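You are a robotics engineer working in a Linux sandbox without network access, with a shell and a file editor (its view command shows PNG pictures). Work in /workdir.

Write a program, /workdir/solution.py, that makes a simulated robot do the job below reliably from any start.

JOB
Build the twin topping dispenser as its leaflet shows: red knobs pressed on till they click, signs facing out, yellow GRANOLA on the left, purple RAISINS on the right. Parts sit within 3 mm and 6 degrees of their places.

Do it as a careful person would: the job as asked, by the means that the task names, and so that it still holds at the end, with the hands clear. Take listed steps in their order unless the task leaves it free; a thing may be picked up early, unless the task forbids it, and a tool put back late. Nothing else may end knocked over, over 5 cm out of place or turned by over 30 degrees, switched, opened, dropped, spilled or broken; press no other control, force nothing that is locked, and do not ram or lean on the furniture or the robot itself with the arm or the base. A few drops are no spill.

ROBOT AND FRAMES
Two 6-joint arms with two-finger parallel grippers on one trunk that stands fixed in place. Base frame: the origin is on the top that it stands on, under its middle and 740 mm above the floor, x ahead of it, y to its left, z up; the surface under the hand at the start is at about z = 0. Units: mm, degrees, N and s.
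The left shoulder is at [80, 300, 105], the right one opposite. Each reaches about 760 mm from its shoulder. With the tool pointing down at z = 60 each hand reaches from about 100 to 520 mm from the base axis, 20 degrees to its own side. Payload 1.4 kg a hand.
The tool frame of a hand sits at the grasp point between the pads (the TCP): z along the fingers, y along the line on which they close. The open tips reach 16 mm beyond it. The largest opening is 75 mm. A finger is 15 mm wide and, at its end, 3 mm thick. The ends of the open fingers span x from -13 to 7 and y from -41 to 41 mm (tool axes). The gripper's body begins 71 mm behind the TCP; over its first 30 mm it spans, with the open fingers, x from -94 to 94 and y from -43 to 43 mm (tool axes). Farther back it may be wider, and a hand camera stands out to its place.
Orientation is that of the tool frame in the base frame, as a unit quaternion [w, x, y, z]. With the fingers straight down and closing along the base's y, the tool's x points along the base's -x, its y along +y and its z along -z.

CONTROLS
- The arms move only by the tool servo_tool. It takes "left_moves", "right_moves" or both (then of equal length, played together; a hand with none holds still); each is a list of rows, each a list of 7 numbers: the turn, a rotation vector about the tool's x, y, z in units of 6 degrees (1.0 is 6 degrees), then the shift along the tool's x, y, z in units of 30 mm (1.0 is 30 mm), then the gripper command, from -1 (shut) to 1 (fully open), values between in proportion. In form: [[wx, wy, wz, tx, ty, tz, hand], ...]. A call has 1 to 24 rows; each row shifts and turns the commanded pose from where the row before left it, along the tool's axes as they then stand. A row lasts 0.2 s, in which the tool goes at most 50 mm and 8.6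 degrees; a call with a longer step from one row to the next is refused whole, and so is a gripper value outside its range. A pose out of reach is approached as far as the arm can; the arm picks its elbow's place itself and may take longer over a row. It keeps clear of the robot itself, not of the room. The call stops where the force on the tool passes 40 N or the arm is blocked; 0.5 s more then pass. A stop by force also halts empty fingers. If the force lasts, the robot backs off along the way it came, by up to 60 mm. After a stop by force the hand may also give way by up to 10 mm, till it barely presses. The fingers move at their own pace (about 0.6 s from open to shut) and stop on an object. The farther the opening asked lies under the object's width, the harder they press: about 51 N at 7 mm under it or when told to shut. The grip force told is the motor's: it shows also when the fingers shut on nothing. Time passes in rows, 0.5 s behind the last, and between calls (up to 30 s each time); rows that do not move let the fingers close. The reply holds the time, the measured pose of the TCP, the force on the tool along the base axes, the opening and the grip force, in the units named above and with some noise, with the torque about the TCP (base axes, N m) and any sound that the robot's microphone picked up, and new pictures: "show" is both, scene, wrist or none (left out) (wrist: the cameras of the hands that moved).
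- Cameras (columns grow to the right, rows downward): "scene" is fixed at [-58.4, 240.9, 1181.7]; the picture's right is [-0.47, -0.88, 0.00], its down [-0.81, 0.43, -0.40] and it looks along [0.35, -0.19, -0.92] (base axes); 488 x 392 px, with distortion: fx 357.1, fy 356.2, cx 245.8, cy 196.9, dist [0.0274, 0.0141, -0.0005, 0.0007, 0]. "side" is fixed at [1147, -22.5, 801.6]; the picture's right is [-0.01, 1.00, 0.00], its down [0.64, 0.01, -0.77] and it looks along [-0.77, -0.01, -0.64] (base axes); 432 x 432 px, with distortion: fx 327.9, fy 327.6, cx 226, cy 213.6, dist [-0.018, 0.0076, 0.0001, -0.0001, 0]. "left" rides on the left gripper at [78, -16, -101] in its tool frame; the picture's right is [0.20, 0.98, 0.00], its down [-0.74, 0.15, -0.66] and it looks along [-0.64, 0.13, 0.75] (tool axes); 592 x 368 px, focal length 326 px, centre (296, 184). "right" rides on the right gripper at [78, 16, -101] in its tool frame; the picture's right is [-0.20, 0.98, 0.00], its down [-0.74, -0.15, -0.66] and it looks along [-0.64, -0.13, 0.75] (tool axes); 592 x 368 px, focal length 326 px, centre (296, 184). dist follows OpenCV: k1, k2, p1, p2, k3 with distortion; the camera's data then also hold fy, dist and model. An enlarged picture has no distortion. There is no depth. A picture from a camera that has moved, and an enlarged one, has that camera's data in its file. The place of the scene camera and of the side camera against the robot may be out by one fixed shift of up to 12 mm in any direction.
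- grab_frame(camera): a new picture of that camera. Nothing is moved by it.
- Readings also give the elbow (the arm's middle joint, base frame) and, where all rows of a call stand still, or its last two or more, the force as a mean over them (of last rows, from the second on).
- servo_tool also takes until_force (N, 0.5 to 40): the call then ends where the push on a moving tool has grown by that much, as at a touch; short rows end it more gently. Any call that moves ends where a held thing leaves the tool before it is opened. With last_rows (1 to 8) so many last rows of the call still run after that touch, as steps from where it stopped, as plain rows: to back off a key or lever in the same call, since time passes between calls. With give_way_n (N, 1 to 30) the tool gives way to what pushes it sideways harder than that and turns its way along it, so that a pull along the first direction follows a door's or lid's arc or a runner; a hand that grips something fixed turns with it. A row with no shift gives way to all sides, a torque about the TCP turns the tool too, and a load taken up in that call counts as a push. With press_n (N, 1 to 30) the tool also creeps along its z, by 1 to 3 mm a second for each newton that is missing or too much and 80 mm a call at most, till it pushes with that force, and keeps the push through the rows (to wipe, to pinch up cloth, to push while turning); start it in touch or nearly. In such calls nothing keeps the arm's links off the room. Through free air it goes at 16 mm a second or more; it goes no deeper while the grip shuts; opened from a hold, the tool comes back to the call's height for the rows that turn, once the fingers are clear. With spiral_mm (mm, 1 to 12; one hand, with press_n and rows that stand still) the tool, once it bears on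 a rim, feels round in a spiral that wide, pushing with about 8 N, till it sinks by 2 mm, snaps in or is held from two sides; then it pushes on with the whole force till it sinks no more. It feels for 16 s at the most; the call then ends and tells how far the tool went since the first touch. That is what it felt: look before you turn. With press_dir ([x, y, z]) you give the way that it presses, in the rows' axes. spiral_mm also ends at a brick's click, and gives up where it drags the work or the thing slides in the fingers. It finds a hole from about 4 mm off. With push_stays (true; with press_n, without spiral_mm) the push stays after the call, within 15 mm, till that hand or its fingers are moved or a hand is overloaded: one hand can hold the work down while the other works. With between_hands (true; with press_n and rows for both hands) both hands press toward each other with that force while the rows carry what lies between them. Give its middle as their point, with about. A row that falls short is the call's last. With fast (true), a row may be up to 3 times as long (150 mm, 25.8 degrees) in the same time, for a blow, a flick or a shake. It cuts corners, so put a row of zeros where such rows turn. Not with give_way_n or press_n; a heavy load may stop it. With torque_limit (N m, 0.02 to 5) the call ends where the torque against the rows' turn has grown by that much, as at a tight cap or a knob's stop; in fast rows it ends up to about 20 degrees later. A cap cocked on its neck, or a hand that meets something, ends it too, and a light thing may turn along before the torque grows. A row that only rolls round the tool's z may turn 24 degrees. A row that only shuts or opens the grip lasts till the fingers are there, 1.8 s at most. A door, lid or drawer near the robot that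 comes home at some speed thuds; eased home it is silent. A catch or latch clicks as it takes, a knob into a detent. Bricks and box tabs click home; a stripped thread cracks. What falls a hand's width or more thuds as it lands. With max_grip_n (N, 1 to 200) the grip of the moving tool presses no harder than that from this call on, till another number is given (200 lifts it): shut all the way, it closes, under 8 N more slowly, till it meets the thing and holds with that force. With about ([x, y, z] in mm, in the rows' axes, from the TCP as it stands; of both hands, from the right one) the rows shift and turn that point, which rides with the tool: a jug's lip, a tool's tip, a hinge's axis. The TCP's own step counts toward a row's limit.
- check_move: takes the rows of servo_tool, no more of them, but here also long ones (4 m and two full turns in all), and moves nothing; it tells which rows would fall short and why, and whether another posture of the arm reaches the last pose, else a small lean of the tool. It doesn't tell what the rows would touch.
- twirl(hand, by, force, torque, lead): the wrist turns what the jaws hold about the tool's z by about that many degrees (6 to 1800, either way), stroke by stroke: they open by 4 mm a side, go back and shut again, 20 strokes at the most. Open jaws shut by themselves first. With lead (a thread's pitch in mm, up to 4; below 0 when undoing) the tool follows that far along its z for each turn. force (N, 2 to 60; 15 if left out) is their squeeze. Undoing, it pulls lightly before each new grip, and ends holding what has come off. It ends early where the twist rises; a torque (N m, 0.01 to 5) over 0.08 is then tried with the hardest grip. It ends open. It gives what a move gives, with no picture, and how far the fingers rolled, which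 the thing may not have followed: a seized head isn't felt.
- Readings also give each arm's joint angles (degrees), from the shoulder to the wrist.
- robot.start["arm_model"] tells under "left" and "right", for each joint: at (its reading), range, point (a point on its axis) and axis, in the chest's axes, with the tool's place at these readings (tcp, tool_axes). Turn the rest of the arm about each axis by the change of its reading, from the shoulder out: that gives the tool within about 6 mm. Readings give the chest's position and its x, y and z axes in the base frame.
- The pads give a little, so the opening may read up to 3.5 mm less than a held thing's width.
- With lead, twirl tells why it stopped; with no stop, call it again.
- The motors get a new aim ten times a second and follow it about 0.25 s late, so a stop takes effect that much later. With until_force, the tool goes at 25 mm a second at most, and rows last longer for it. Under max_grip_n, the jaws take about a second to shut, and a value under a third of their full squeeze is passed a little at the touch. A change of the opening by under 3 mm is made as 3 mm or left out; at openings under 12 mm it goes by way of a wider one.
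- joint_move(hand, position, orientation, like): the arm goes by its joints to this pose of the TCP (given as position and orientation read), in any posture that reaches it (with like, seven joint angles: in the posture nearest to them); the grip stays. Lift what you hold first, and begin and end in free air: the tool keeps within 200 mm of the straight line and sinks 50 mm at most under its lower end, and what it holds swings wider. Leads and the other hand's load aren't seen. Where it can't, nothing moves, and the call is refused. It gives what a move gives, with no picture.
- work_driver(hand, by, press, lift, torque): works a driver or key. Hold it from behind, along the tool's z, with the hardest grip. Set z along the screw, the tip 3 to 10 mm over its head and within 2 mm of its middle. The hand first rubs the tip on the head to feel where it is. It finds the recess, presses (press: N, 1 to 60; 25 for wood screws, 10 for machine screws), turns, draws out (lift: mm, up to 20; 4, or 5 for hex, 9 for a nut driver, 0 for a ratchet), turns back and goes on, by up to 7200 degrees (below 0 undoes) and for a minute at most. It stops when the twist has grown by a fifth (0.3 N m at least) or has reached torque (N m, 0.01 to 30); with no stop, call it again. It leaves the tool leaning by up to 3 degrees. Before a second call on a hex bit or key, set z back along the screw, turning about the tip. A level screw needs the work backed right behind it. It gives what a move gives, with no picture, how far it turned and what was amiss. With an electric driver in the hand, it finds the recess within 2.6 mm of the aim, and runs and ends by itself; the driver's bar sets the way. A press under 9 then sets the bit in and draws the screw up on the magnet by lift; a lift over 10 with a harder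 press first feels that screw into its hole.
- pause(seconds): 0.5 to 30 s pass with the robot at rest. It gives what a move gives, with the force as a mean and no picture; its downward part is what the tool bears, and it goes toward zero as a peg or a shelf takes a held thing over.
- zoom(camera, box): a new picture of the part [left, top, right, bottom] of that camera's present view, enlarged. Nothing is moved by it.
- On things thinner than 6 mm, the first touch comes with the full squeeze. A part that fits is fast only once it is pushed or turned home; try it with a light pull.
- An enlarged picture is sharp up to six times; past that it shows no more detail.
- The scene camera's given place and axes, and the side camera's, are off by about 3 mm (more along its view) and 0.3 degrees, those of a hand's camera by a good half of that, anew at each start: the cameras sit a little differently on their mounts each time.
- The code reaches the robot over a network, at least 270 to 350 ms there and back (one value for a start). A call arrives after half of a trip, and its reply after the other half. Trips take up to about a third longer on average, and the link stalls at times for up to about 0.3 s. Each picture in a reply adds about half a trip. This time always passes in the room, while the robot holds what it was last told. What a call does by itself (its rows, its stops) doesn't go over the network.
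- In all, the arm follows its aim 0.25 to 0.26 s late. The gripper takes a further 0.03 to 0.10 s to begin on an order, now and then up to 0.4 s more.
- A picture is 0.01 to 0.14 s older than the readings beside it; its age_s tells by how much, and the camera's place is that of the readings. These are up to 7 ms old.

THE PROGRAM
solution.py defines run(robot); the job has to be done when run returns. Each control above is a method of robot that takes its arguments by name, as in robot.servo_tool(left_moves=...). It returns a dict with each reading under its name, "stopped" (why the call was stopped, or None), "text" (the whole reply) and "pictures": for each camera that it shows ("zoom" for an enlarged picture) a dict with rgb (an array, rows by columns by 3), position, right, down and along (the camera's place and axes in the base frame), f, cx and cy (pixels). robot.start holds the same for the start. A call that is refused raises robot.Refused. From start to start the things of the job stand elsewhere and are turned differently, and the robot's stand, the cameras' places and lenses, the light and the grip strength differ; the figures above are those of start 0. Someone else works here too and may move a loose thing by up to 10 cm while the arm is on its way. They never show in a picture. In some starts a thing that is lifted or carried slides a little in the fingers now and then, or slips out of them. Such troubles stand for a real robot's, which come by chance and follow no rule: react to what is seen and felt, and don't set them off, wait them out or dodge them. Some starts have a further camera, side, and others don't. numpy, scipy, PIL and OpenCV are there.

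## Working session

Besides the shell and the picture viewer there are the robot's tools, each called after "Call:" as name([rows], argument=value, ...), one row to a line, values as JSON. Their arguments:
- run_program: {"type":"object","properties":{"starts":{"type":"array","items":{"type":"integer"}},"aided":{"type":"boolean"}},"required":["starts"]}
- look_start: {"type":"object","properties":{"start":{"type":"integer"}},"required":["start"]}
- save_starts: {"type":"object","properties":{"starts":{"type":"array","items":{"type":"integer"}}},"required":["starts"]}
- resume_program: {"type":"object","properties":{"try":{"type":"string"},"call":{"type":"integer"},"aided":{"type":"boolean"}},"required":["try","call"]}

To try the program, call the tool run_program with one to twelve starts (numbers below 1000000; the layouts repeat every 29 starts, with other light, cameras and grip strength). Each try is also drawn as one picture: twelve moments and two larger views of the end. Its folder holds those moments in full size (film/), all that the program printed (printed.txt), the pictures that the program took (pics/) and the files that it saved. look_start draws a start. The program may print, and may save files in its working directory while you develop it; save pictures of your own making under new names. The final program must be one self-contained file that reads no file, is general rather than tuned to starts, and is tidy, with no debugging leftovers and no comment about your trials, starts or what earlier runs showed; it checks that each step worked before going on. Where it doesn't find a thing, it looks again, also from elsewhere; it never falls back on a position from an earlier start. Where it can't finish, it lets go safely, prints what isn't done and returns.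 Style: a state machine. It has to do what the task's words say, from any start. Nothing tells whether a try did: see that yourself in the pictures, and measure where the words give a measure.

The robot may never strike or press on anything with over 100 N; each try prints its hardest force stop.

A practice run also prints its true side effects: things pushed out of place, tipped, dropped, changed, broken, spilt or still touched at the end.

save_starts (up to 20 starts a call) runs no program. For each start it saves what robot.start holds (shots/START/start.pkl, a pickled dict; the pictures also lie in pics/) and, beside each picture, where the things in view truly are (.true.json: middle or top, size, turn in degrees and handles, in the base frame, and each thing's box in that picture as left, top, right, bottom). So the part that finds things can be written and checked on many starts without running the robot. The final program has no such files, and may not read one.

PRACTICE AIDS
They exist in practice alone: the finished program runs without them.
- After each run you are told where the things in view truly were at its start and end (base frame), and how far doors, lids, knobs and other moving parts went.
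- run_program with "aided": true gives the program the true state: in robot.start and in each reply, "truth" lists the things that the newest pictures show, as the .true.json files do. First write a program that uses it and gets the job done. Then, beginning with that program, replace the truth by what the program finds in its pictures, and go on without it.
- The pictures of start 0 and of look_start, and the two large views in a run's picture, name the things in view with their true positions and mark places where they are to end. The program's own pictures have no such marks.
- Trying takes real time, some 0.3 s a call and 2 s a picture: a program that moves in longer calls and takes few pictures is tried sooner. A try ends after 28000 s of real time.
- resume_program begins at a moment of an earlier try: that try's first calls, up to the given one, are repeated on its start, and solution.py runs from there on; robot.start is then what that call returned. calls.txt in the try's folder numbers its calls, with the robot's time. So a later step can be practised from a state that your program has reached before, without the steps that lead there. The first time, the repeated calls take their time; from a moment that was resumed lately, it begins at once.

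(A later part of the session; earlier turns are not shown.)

View /workdir/v/a.png

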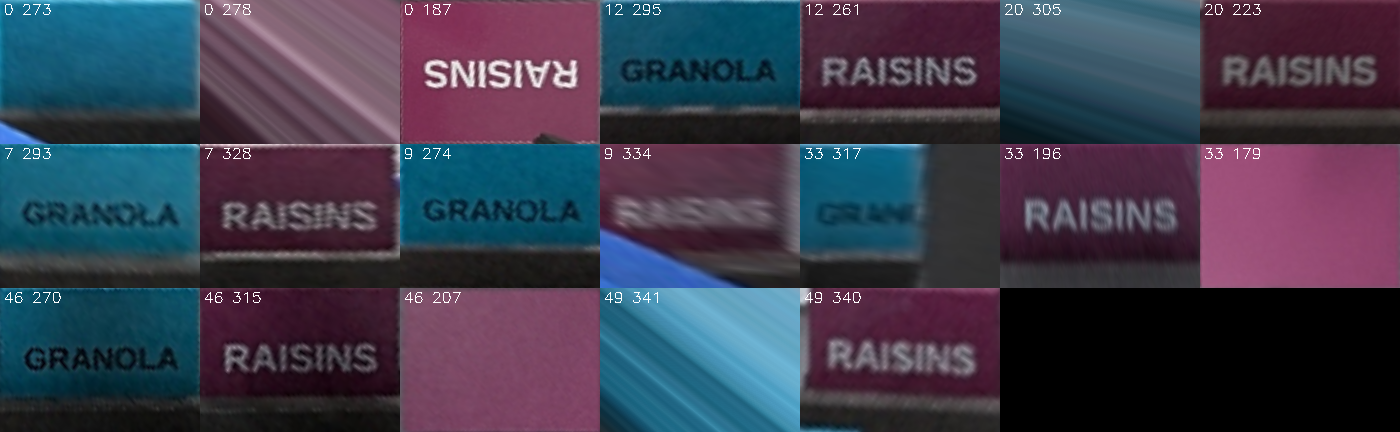

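```bash
cd /workdir; wc -l src/*.py; cat src/j_job.py
```

```text
   125 src/a_base.py
   168 src/b_shape.py
   134 src/c_models.py
   346 src/d_vision.py
   222 src/e_arm.py
   217 src/f_rig.py
   152 src/g_kinds.py
   494 src/h_plan.py
   275 src/i_sight.py
   689 src/j_job.py
  2822 total


# ---------------------------------------------------------------- the job

ASIDE = np.array([135.0, 12, 35, 10, 0, 0])
HOME = np.array([60.0, -15, 68, 55, 0, 0])
CRAMPED, PATIENCE, MISHAPS = 14.0, 160, 16
LETTERED, BLOCKED = 9.0, 7.0
SWAY = 7 * turns(Z, 8)[:, :2, 0]
PROBES = ((0, 0), (0, 0), (1.1, 0.6), (-1.1, -0.6), (-1.1, 1.1), (1.1, -1.1), (2, 0), (-2, 0), (0, 2), (0, -2))


def outward(arm, q):
    return q * (SIDE[arm.name], 1, 1, 1, 1, 1)


class Job:
    """The state machine: each state does one step, checks it and gives the state that comes next."""

    def __init__(self, robot):
        self.rig = Rig(robot)
        self.bench = Bench(self.rig)
        self.sight = Sight(self.bench)
        self.arms = list(self.rig.arms.values())
        self.state, self.move, self.station, self.hold = self.wake, None, None, None
        self.calibrated, self.stage, self.probes, self.most, self.idle, self.mishaps, self.fumbles = False, 0, 0, 0, 0, 0, 0
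        self.blind_spots, self.reviews, self.snaps = [], 0, np.inf

    def step(self):
        placed = sum(t.station is not None for t in self.bench.things) if self.state == self.choose else 0
        if placed > self.most:
            self.most, self.idle, self.mishaps, self.bench.taboo = placed, 0, 0, []
        self.idle += 1
        if self.idle > PATIENCE or self.mishaps > MISHAPS:
            self.state = self.give_up
        try:
            self.state = self.state()
        except Exception as setback:
            self.note(setback)
            self.state = self.recover

    def note(self, setback):
        print(f"{self.state.__name__}: {setback}")
        self.trouble, self.mishaps, self.fumbles = setback, self.mishaps + 1, self.fumbles + 1
        if not isinstance(setback, Lost) and self.state in (self.approach, self.grasp, self.carry, self.set_down, self.line_up,
                                                            self.insert, self.withdraw, self.shove):
            self.bench.taboo.append((self.move.arm, self.move.arm.goal))

    @property
    def carrier(self):
        return next((arm for arm in self.arms if arm.load is not None), None)

    # -------- ways of moving

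    def other(self, arm):
        return self.rig.arms[OTHER[arm.name]]

    def make_way(self, arm, postures):
        """Send the other arm home if it stands where this one has to go."""
        other = self.other(arm)
        balls = arm.balls(np.array(postures), WIDEST).reshape(-1, 4)
        for retreat in (HOME, ASIDE):
            if ball_gaps(balls, other.balls(other.q, other.gap)).min() < 55:
                self.travel(other, outward(other, retreat))

    def set_opening(self, arm, opening):
        """Have the fingers go to an opening with the next move, leaving a tight spot first."""
        before, room = arm.opening, ROOMY
        for arm.opening in np.linspace(before, opening, 5)[1:]:
            room = min(room, self.bench.room(arm, arm.goal[None])[0])
        if opening != before and room < 8:
            arm.opening = before
            self.travel(arm, lifted(arm.goal, VIA_POSTURES[1], 1))
        arm.opening = float(opening)

    def route(self, arm, goal):
        try:
            return self.bench.route(arm, goal)
        except Setback:
            other = self.other(arm)
            self.rig.move({other: self.bench.route(other, outward(other, HOME))})
            return self.bench.route(arm, goal)

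    def travel(self, arm, goal):
        self.rig.move({arm: self.route(arm, goal)})

    def posture(self, arm, tool):
        q = arm.solve(tool)
        if leeway(q) < 0:
            raise Setback(f"the {arm.name} arm doesn't reach")
        return q

    def arrive(self, arm, tool, check):
        """Travel to a pose, stopping a hand's width short of it to check that nothing has moved."""
        path = np.vstack([arm.goal, paced(arm, [arm.goal, *self.route(arm, self.posture(arm, tool))], 10)])
        left = np.linalg.norm(arm.frames(path)[:, 6, :3, 3] - tool[:3, 3], axis=1)
        stop = max(np.flatnonzero(left > 110), default=0)
        if stop:
            self.rig.move({arm: path[1:stop + 1]})
            self.rig.settle(arm, 3, 1)
        before = {t: t.pose for t in self.bench.things if t is not arm.load}
        check()
        if any(apart(pose, t.pose)[0] > 8 or apart(pose, t.pose)[1] > 10 for t, pose in before.items()):
            return False
        self.rig.move({arm: path[stop + 1:]}, 18)
        return True

    def watch(self, arm, postures, points):
        """Let the other arm look at the points from across this arm's own line of sight."""
        other = self.other(arm)
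        own_line = unit((arm.frames(postures[-1])[6] @ arm.camera.local)[:3, 3] - points.mean(0))
        q = self.bench.vantage(other, points, 220, 720,
                               lambda lines: -2 * (lines @ own_line) ** 2 - 1.5 * np.abs(lines[:, 2] - 0.35), postures)[1]
        if norm(q - other.goal) > 0.1:
            self.travel(other, q)
        self.make_way(arm, postures)

    def face(self, points, near, far, liking):
        """Bring the camera of whichever free arm does it best before the points. Gives that arm."""
        options = [(*self.bench.vantage(arm, points, near, far, liking), arm) for arm in self.arms if arm.load is None]
        cost, q, arm = min(options, key=lambda option: option[0])
        if np.isfinite(cost):
            self.set_opening(arm, WIDEST)
            self.travel(arm, q)
        return arm

    # -------- finding the parts

    def wake(self):
        self.rig.move({arm: [lifted(arm.q, VIA_POSTURES[0], 1), outward(arm, HOME), outward(arm, ASIDE)] for arm in self.arms})
        return self.survey

    def survey(self):
        """With the arms out of the way, find the things that are new or no longer where they were."""
        for arm in self.arms:
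            goal = outward(arm, ASIDE if arm.load is None else HOME)
            if norm(arm.goal - goal) > 1:
                self.travel(arm, goal)
        points = table_points(40)
        view = self.sight.overview = self.rig.panorama("scene", np.vstack([points, points[points[:, 0] > 500] + 260 * Z]), 0.8)
        if self.bench.things:
            fit = self.sight.fit([view])
            fit.undo()
            for thing in fit.things[:]:
                least = 0.3 if thing.kind.holds or thing.kind.name == "stand" else PRESENT
                if thing.parent is None and fit.seen[thing] > 12 and fit.support[thing] < least * thing.kind.clarity:
                    self.sight.forget(thing)
        self.sight.find(view)
        self.sight.fit([view]).accept()
        self.sight.chart()
        hidden = points[~view.shows(points + 15 * Z) & (ball_gaps(np.c_[points, np.full(len(points), 25)], FURNITURE) > 0)]
        near = hidden[np.argsort(np.linalg.norm(hidden - (250, 0, 0), axis=1))]
        self.blind_spots = [t.middle * (1, 1, 0) for t in self.bench.lost] + list(near[:len(near) // 2]) + list(table_points(230))
        if self.carrier and not self.carrier.load.carried:
            self.carrier.load = None
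        if not self.calibrated:
            return self.calibrate
        if self.carrier:
            return self.carry if self.carrier.load in self.bench.things and self.fumbles < 3 else self.lay_aside
        return self.choose

    def search(self):
        """Look for what is missing from close by: where it was, where the scene camera is blind, and then all over."""
        if not self.blind_spots:
            raise Setback(f"no {' and no '.join(self.sight.missing())} is to be seen")
        spot = self.blind_spots.pop(0)
        arm = self.face(spot + 45 * COMPASS + 15 * Z, 260, 480, lambda lines: 2 * lines[:, 2])
        view = self.rig.view(arm.name)
        self.sight.accept(self.sight.fit([view]))
        self.sight.find(view)
        self.sight.chart()
        spots = np.reshape(self.blind_spots, (-1, 3))
        seen = [k for k in unhidden(view, spots + 15 * Z, self.sight.hiders()) if norm(spots[k] - spot) < 130]
        self.blind_spots = list(np.delete(spots, seen, 0))
        return self.choose

    def confirm(self):
        """Look from close by at a thing that so far was only seen from afar."""
        thing = next(t for t in self.bench.things if not t.proven)
        if thing.station is not None:
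            return self.examine(thing, np.zeros(3))
        arm = self.face(apply(thing.pose, thing.shape.skin), 150 + thing.shape.radius, 320 + 2 * thing.shape.radius,
                        lambda lines: -2 * np.abs(lines[:, 2] - 0.7))
        self.sight.look(thing, arm)
        if self.sight.rate(self.sight.views[0], thing.kind, 0, thing.pose, thing)[0] < 0.26 * thing.kind.clarity:
            raise Lost(thing)
        thing.proven = True
        return self.choose

    def read_signs(self):
        """Tell the lettered face of each sign from the plain one."""
        sign = next(t for t in self.bench.things if t.unread)
        face = apply(sign.pose, np.array([(x, y, z) for x in (-18, 0, 18) for y in (-3, 3) for z in (16, 30)], float))
        arm = self.face(face, 130, 330, lambda lines: 4 * np.minimum(np.abs(lines @ sign.pose[:3, 1]), 0.75))
        self.sight.look(sign, arm)
        side, contrast = self.sight.lettering(self.sight.views[0], sign)
        if contrast is not None:
            sign.unread = False
            if (contrast > LETTERED) == (side > 0):
                sign.pose = sign.pose @ HALF_TURN
        return self.choose

    def calibrate(self):
        """Each arm learns where its hand truly is by looking at the things from postures that differ widely."""
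        votes = {thing: np.zeros(len(thing.kind.looks)) for thing in self.bench.things if len(thing.kind.looks) > 1}
        for arm in self.arms:
            near = sorted(self.bench.things, key=lambda t: norm(t.middle - arm.shoulder[:3, 3] - 250 * X))[:8]
            point, done = np.mean([t.middle for t in near], axis=0), []
            postures, eyes = self.bench.viewpoints(arm, point, 300, 600)
            postures = postures[(eyes[:, 2] > 230) & (np.abs(postures[:, 0]) < 100)][:400]
            postures = postures[(self.bench.room(arm, postures) > 35) & (arm.balls(postures, WIDEST)[:, :-LINK_COUNT, 2].min(1) > 150)]
            for _ in range(8):
                spread = [np.linalg.norm(postures - q, axis=1) for q in done] or [-np.linalg.norm(postures - lifted(postures, VIA_POSTURES[0], 1) * (1, 1, 1, 1, 0, 0), axis=1)]
                best = np.argmax(np.min(spread, axis=0))
                self.travel(arm, postures[best])
                view = self.rig.view(arm.name)
                fit = self.sight.fit([view])
                if sum(fit.support[t] * fit.seen[t] for t in fit.things) > 0.3 * sum(fit.seen.values()) + 20:
                    self.sight.accept(fit)
                    done.append(postures[best])
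                    self.sight.find(view)
                    for thing in votes:
                        votes[thing] += self.sight.audit(view, thing) if fit.seen[thing] > 15 else 0
                else:
                    fit.undo()
                postures = np.delete(postures, best, 0)
                if len(done) == 4:
                    break
            self.travel(arm, outward(arm, HOME))
        for camera in self.rig.fixed:
            view = self.rig.view(camera, self.sight.middles() + 60 * Z)
            self.sight.fit([view]).accept()
        for thing, vote in votes.items():
            if vote.max() > 1.1 * vote[0] + 5:
                thing.pose = thing.pose @ thing.kind.looks[vote.argmax()]
                self.sight.unsettle(thing)
        self.sight.chart()
        self.calibrated = True
        return self.choose

    # -------- bringing a part

    def open_seats(self):
        """The kinds and stations of the first step that isn't done."""
        for step in STEPS:
            seats = [(name, k) for k, name in enumerate(step) if not any(t.station == k for t in self.bench.all(name))]
            if seats:
                return seats
        return []

    def choose(self):
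        self.bench.busy, self.fumbles = np.zeros((0, 3)), 0
        for thing in self.bench.things if self.bench.all("stand") else []:
            if thing.station is not None and thing.kind.name in ("pan", *BASES) and not self.sits(thing):
                return self.plan_shove(thing) if thing.kind.name == "pan" else self.examine(thing, np.zeros(3))
        seats = self.open_seats()
        if not seats and "stand" not in self.sight.missing():
            return self.review
        needed = {"stand", *(name for name, _ in seats)} if not self.blind_spots else {*STOCK} - {"leaflet", "rack"}
        if needed & {*self.sight.missing()}:
            return self.search
        if not all(t.proven for t in self.bench.things):
            return self.confirm
        if seats[0][0] in SIGNS and any(t.unread for t in self.bench.things):
            return self.read_signs
        rescue = seats == [("hopper", 0), ("hopper", 1)] and plan_rescue(self.bench)
        if rescue:
            self.move, self.station = rescue, None
            return self.approach if self.permitted(taking=True) else self.choose
        moves = {(thing, station): plan_move(self.bench, thing, station)
                 for name, station in seats for thing in self.bench.all(name) if thing.station is None}

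        def total(pair, foresee=False):
            """The cost of this move and of the one that is then left, for which the first part may be in the way."""
            later = [(t, s) for t, s in moves if t is not pair[0] and s != pair[1]]
            with self.bench.supposing(*pair):
                costs = [(plan_move(self.bench, *other) if foresee else moves[other]).cost for other in later]
            return min(moves[pair].cost, 999) + 0.99 * min(costs + [99]) - 0.5 * pair[0].relays * (len(moves) > 1)

        totals = {}
        for pair in sorted(moves, key=total):
            if total(pair) < min(totals.values(), default=np.inf) - 2:
                totals[pair] = total(pair, foresee=True)
        thing, self.station = min(totals, key=totals.get)
        self.move = moves[thing, self.station]
        return self.begin(lambda: plan_move(self.bench, thing, self.station), self.approach, self.choose)

    def begin(self, plan, onward, again):
        """Go on with the planned move, or first with one that makes room for it."""
        thing = self.move.thing
        if self.move.cost > CRAMPED:
            clearing = plan_clearing(self.bench, plan, self.move.cost, thing, self.station)
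            if clearing:
                self.move, self.station, onward = clearing, None, self.approach
        if not np.isfinite(self.move.cost) and thing.parent is self.bench.stand:
< truncated lines 308-385 >
...st + 3)
        if not np.isfinite(move.cost):
            return self.lay_aside
        self.move = move
        if not self.allowed(self.way_tools(inv(thing.local))):
            return self.carry
        self.stage, self.probes, self.snaps = 0, 0, self.rig.snaps
        postures, seated = [self.posture(arm, self.tool_at(offset)) for offset in self.move.way[:-2]], self.move.target.station is not None
        if seated:
            self.watch(arm, postures, apply(self.place(self.move.way[-3]), thing.shape.skin))
        else:
            self.make_way(arm, postures)
        way, angle = apart(thing.pose, self.place(self.move.way[-3]))
        if seated and way < 15 and angle < 15:
            self.stage = len(self.move.way) - 3
        elif not self.arrive(arm, self.tool_at(self.move.way[0]), self.check_load):
            return self.carry
        return self.line_up if seated else self.set_down

    def let_go(self, parent, pose):
        arm, thing, out = self.move.arm, self.move.thing, self.move.target.out
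        arm.load, thing.station, self.snaps = None, self.move.target.station, np.inf
        thing.ride_on(parent, pose)
        self.sight.unsettle(thing)
        self.rig.grip(arm, spare(self.move.width, True))
        tool = arm.frames(arm.goal)[6]
        self.rig.line(arm, moved(tool, STAND_OFF * backward(tool, out)))

    def set_down(self):
        arm, thing = self.move.arm, self.move.thing
        self.rig.settle(arm, 1.5, 2)
        self.check_load()
        self.rig.line(arm, self.tool_at(np.zeros(3)))
        self.rig.settle(arm, 1.0, 1)
        pose = self.place(np.zeros(3))
        thing.relays, thing.tumbled = thing.relays + 1, thing.tumbled and pose[2, 2] < 0.9
        self.let_go(None, moved(pose, (thing.pose - pose)[:3, 3] * (1, 1, 0)))
        self.sight.look(thing, arm)
        return self.choose

    def lose(self, arm):
        thing, arm.load = arm.load, None
        thing.ride_on(None, thing.pose)
        self.sight.forget(thing)

    def lay_aside(self):
        """Put down a part that can't be put in as it is held, and find it anew."""
        arm = self.carrier
        tool = plan_drop(self.bench, arm)
        self.travel(arm, self.posture(arm, moved(tool, STAND_OFF * Z)))
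        self.rig.line(arm, tool)
        self.lose(arm)
        self.rig.grip(arm, spare(arm.gap))
        self.rig.line(arm, moved(tool, STAND_OFF * backward(tool)))
        return self.survey

    # -------- putting it in

    def miss(self, offset):
        """How far the leading end of the carried part is off an offset of its way, as a share of its play."""
        thing = self.move.thing
        place = thing.kind.twin(self.place(offset), thing.pose)
        error = apply(thing.pose, thing.kind.lead) - apply(place, thing.kind.lead)
        error = np.abs(error @ self.bench.stand.pose[:3, :3]).max(0)
        return max((error / thing.kind.play).max(), apart(thing.pose, place)[1] / 3)

    def shortfall(self, offset):
        return (self.move.thing.pose - self.place(offset))[:3, 3] @ self.move.target.out

    def line_up(self):
        """Go to the next point of the way and correct by sight, most closely at the last one before the seat."""
        arm, thing, way = self.move.arm, self.move.thing, self.move.way
        last, offset = self.stage == len(way) - 3, way[self.stage]
        if last:
            offset = offset + self.aside()
        for within in (0.55, 0.65, 0.75, 0.85, 1.0, 1.5) if last else (3, 3, 3, 4):
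            self.rig.line(arm, self.tool_at(offset))
            if arm.stray() > BLOCKED and self.stage:
                return self.withdraw
            self.rig.settle(arm, within * min(thing.kind.play), 2)
            self.check_load(afar=True)
            self.check_base()
            if self.miss(offset) < within:
                self.stage += not last
                return self.insert if last else self.line_up
        raise Setback(f"the {thing.kind.name} doesn't come into line")

    def check_base(self, nudged=False):
        """Make sure that the part on which the carried one is to sit is still in its own seat."""
        base = self.bench.base_of(self.move.thing.kind, self.station)
        if base and base.kind.name in BASES and (nudged or not base.proven):
            self.sight.unsettle(base)
            self.sight.look(base, self.move.arm, afar=True)
            base.proven = True
            if not nudged and not self.sits(base):
                raise Setback(f"the {base.kind.name} seems out of its seat")

    def aside(self):
        """After a miss, the part is tried a little off the line that the pictures give."""
        u, v = PROBES[self.probes]
        return u * X + v * (Z if self.move.thing.kind.name == "knob" else Y)

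    def insert(self):
        """Go just inside the base part, and on if nothing holds the part back."""
        arm, name, way = self.move.arm, self.move.thing.kind.name, self.move.way
        inside = way[-2] + self.aside()
        self.rig.line(arm, self.tool_at(inside), 6)
        self.rig.settle(arm, 1.2, 1)
        if name in SIGNS:
            self.check_base(nudged=True)
        elif self.shortfall(inside) > 1.8:
            self.check_load(afar=True)
        if self.shortfall(inside) > 2.8:
            return self.withdraw
        self.rig.line(arm, self.tool_at(way[-1]), 6)
        self.rig.settle(arm, 1.2, 3 if name in ("pan", "knob") else int(name not in SIGNS))
        return self.brace if name == "knob" else self.release

    def brace(self):
        """Hold the stand down with the free hand, if that gets there."""
        arm, other = self.move.arm, self.other(self.move.arm)
        lead = arm.bend(arm.goal, self.move.thing.middle) @ self.bench.stand.pose[:3, :3] @ THRUST
        busy = arm.balls(arm.goal + np.outer((0, 18, 36), lead), arm.gap).reshape(-1, 4)
        self.set_opening(other, 0)
        self.hold = None
        for tool, tip, force in itertools.islice(plan_brace(self.bench, other, self.station, busy), 4):
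            try:
                route = self.bench.route(other, self.posture(other, moved(tool, STAND_OFF * Z)))
            except Setback:
                continue
            if self.rig.allows(other, other.solve(tool[None]), 0):
                self.rig.move({other: route})
                self.rig.settle(other, 2, 1)
                self.sight.look(self.bench.stand, other)
                self.rig.line(other, moved(tool, -2 * Z))
                self.hold = Push(other, tip)
                for share in (0.3, 0.7, 1):
                    self.rig.bear(self.hold, -share * force * Z)
                break
        return self.press

    def press(self):
        """Push the knob harder and harder, swaying the push, till it snaps. The push slants down, which keeps the
        housing in its seat."""
        arm, knob = self.move.arm, self.move.thing
        push, start = Push(arm, apply(knob.pose, 6 * Z)), self.shortfall(np.zeros(3))
        thrust = unit(self.bench.stand.pose[:3, :3] @ (THRUST * (1, 1, 1 if self.hold else 1.5)))
        across = unit(cross(thrust, Z))
        sways = [*SWAY @ [across, cross(across, thrust)], np.zeros(3)]
        for force in np.arange(6, 43, 2.8):
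            if not self.rig.bear(push, force * thrust, sways if force > 18 else ()) or self.rig.snaps > self.snaps \
                    or norm(arm.force) > 33 or self.shortfall(np.zeros(3)) < start - 16:
                break
        self.rig.relax(push)
        if self.hold:
            self.rig.relax(self.hold)
            self.rig.line(self.hold.arm, moved(self.hold.arm.frames(self.hold.rest)[6], STAND_OFF * Z))
        self.sight.unsettle(self.bench.stand)
        if self.rig.snaps > self.snaps:
            return self.leave_knob
        self.check_load(afar=True)
        self.probes = len(PROBES) - 1
        return self.withdraw

    def leave_knob(self):
        """A knob that has snapped is never taken again, for its wheel would come with it."""
        self.sight.look(self.move.thing, self.move.arm, afar=True)
        self.rig.line(self.move.arm, self.tool_at(np.zeros(3)))
        self.let_go(self.bench.stand, self.move.thing.pose)
        return self.choose

    def withdraw(self):
        """Take the part back, to try it a little aside."""
        arm, way = self.move.arm, self.move.way
        if self.shortfall(way[self.stage]) > 2 and self.stage:
            self.stage -= 1
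        arm.trim = 0.5 * arm.trim
        self.rig.line(arm, self.tool_at(way[self.stage]))
        if self.move.thing.kind.name in SIGNS:
            self.check_base(nudged=True)
        self.probes += 1
        if self.probes == len(PROBES):
            raise Setback(f"the {self.move.thing.kind.name} doesn't go in")
        return self.line_up

    def release(self):
        thing, stand = self.move.thing, self.bench.stand
        place = moved(self.bench.seat(thing.kind, self.station), stand.pose[:3, :3] @ np.minimum(self.move.way[-1], 0))
        self.let_go(stand, thing.kind.twin(place, thing.pose))
        return self.inspect

    def sits(self, thing):
        seat = self.bench.seat(thing.kind, thing.station)
        way, angle = apart(thing.kind.twin(thing.pose, seat), seat)
        return way < 2.6 and angle < 4.5 or thing.stuck

    def inspect(self):
        """Look whether the part sits; if that isn't plain, look again from another side."""
        arm, thing = self.move.arm, self.move.thing
        thing.proven = False
        if self.sight.look(thing, arm, afar=True).evidence(thing) < 12 or not self.sits(thing):
            return self.examine(thing, unit(arm.camera.pose[:3, 3] - thing.middle))
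        return self.judge(thing)

    def examine(self, thing, own_line):
        arm = self.face(apply(thing.pose, thing.shape.skin), 180, 450,
                        lambda lines: -2 * (lines @ own_line) ** 2 - 1.5 * np.abs(lines[:, 2] - 0.35))
        self.sight.unsettle(thing)
        self.sight.look(thing, arm, afar=True)
        return self.judge(thing)

    def judge(self, thing):
        """A part that doesn't sit is taken up again, but a pan that lies in its rails is pushed home."""
        seat = self.bench.seat(thing.kind, thing.station)
        error = twist(inv(seat) @ thing.kind.twin(thing.pose, seat))
        thing.proven = True
        if not self.sits(thing):
            if thing.kind.name != "pan" or np.abs(error[[0, 1, 2, 3, 5]]).max() > 2.5:
                thing.station = None
        return self.choose

    def shortness(self, pan):
        return -(inv(self.bench.seat(pan.kind, pan.station)) @ pan.pose)[1, 3]

    def plan_shove(self, pan):
        self.move, self.station = plan_push(self.bench, pan, self.shortness(pan)), pan.station
        return self.begin(lambda: plan_push(self.bench, pan, self.shortness(pan)), self.shove, self.choose)

    def shove(self):
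        arm, pan, way = self.move.arm, self.move.thing, self.move.way
        tools = self.way_tools(self.move.hold)
        self.make_way(arm, [self.posture(arm, tools[1])])
        self.set_opening(arm, NARROWEST)
        if not self.arrive(arm, tools[0], lambda: self.sight.look(pan, arm)):
            return self.choose
        self.rig.settle(arm, 1.5, 2)
        self.sight.look(pan, arm)
        for offset in (way[1], way[-1] + 3 * Y):
            self.rig.line(arm, self.place(offset) @ self.move.hold, 6)
            self.rig.settle(arm, 1.5, 3)
        pan.pose = self.place(np.zeros(3))
        self.sight.unsettle(pan)
        for offset in (way[1], way[0]):
            self.rig.line(arm, self.place(offset) @ self.move.hold)
        return self.inspect

    # -------- setbacks and the end

    def back_off(self, arm):
        """Stop pressing on whatever holds the arm back, and come away from it: back along the trail, or else upward."""
        if arm.load is None and arm.gap < arm.opening + 3:
            arm.opening = max(arm.opening, float(spare(self.move.width if self.move else WIDEST)))
        trail, tool = np.array([*arm.trail, arm.q]), arm.frames(arm.q)[6]
        places = arm.reading_at(trail)[:, :3, 3]
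        nearest = np.argmin(np.linalg.norm(places[:-1] - places[-1], axis=1)) if arm.trail else 0
        back = trail[nearest::-1]
        way = np.cumsum(np.linalg.norm(np.diff(places[nearest::-1], axis=0, prepend=places[-1:]), axis=1))
        free = self.bench.room(arm, back) > 6
        ways = [back[:np.argmax(np.r_[(way > least) & free | (way > 55 + least), True]) + 1] for least in (15, 45)] \
            + [arm.solve(moved(tool, 40 * out)[None]) for out in (Z, backward(tool))] + [[lifted(arm.q, VIA_POSTURES[1], 0.3)]]
        for way in [w for w in ways if np.isfinite(w).all()]:
            arm.goal, arm.trim = arm.q, np.zeros(6)
            try:
                self.rig.grip(arm, arm.opening)
                self.rig.move({arm: way}, CREEP, slack=25)
                break
            except Setback as setback:
                print(f"back_off: {setback}")
        arm.jolted = False

    def recover(self):
        arm, carrier = self.move.arm if self.move else None, self.carrier
        if carrier and carrier.gap < 1:
            self.lose(carrier)
        elif carrier and carrier.load.kind.name == "knob" and self.rig.snaps > self.snaps:
            self.let_go(self.bench.stand, self.place(np.zeros(3)))
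        elif isinstance(self.trouble, Lost):
            self.sight.forget(self.trouble.thing)
        for each in self.arms:
            each.trim = np.zeros(6)
            if each.jolted or each is arm and self.bench.room(each, each.q[None])[0] < 6:
                self.back_off(each)
        return self.survey

    def review(self):
        """Look over the parts that could have been nudged since they were put in."""
        self.reviews += 1
        for station in range(2):
            parts = [t for t in self.bench.things if t.station == station and t.kind.name in ("pan", "hopper", "cover", *SIGNS)]
            front = -self.bench.stand.pose[:3, 1]
            arm = self.face(np.vstack([apply(t.pose, t.shape.skin[:12]) for t in parts]), 330, 650,
                            lambda lines: 2 * lines @ unit(front + 0.5 * Z))
            for thing in parts:
                self.sight.look(thing, arm, afar=True)
                if not self.sits(thing) and self.reviews < 3:
                    self.move, self.station = None, station
                    return self.judge(thing)
        return self.finish

    def give_up(self):
        seats = self.open_seats()
        print(f"not done: {', '.join(name for name, _ in seats)} and the steps that follow" if seats else "not checked to the end")
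        for step in [self.lay_aside] * bool(self.carrier) + [self.finish]:
            try:
                step()
            except Exception as setback:
                self.note(setback)

    def finish(self):
        for arm in self.arms:
            self.travel(arm, outward(arm, HOME))


def run(robot):
    job = Job(robot)
    while job.state:
        job.step()
```

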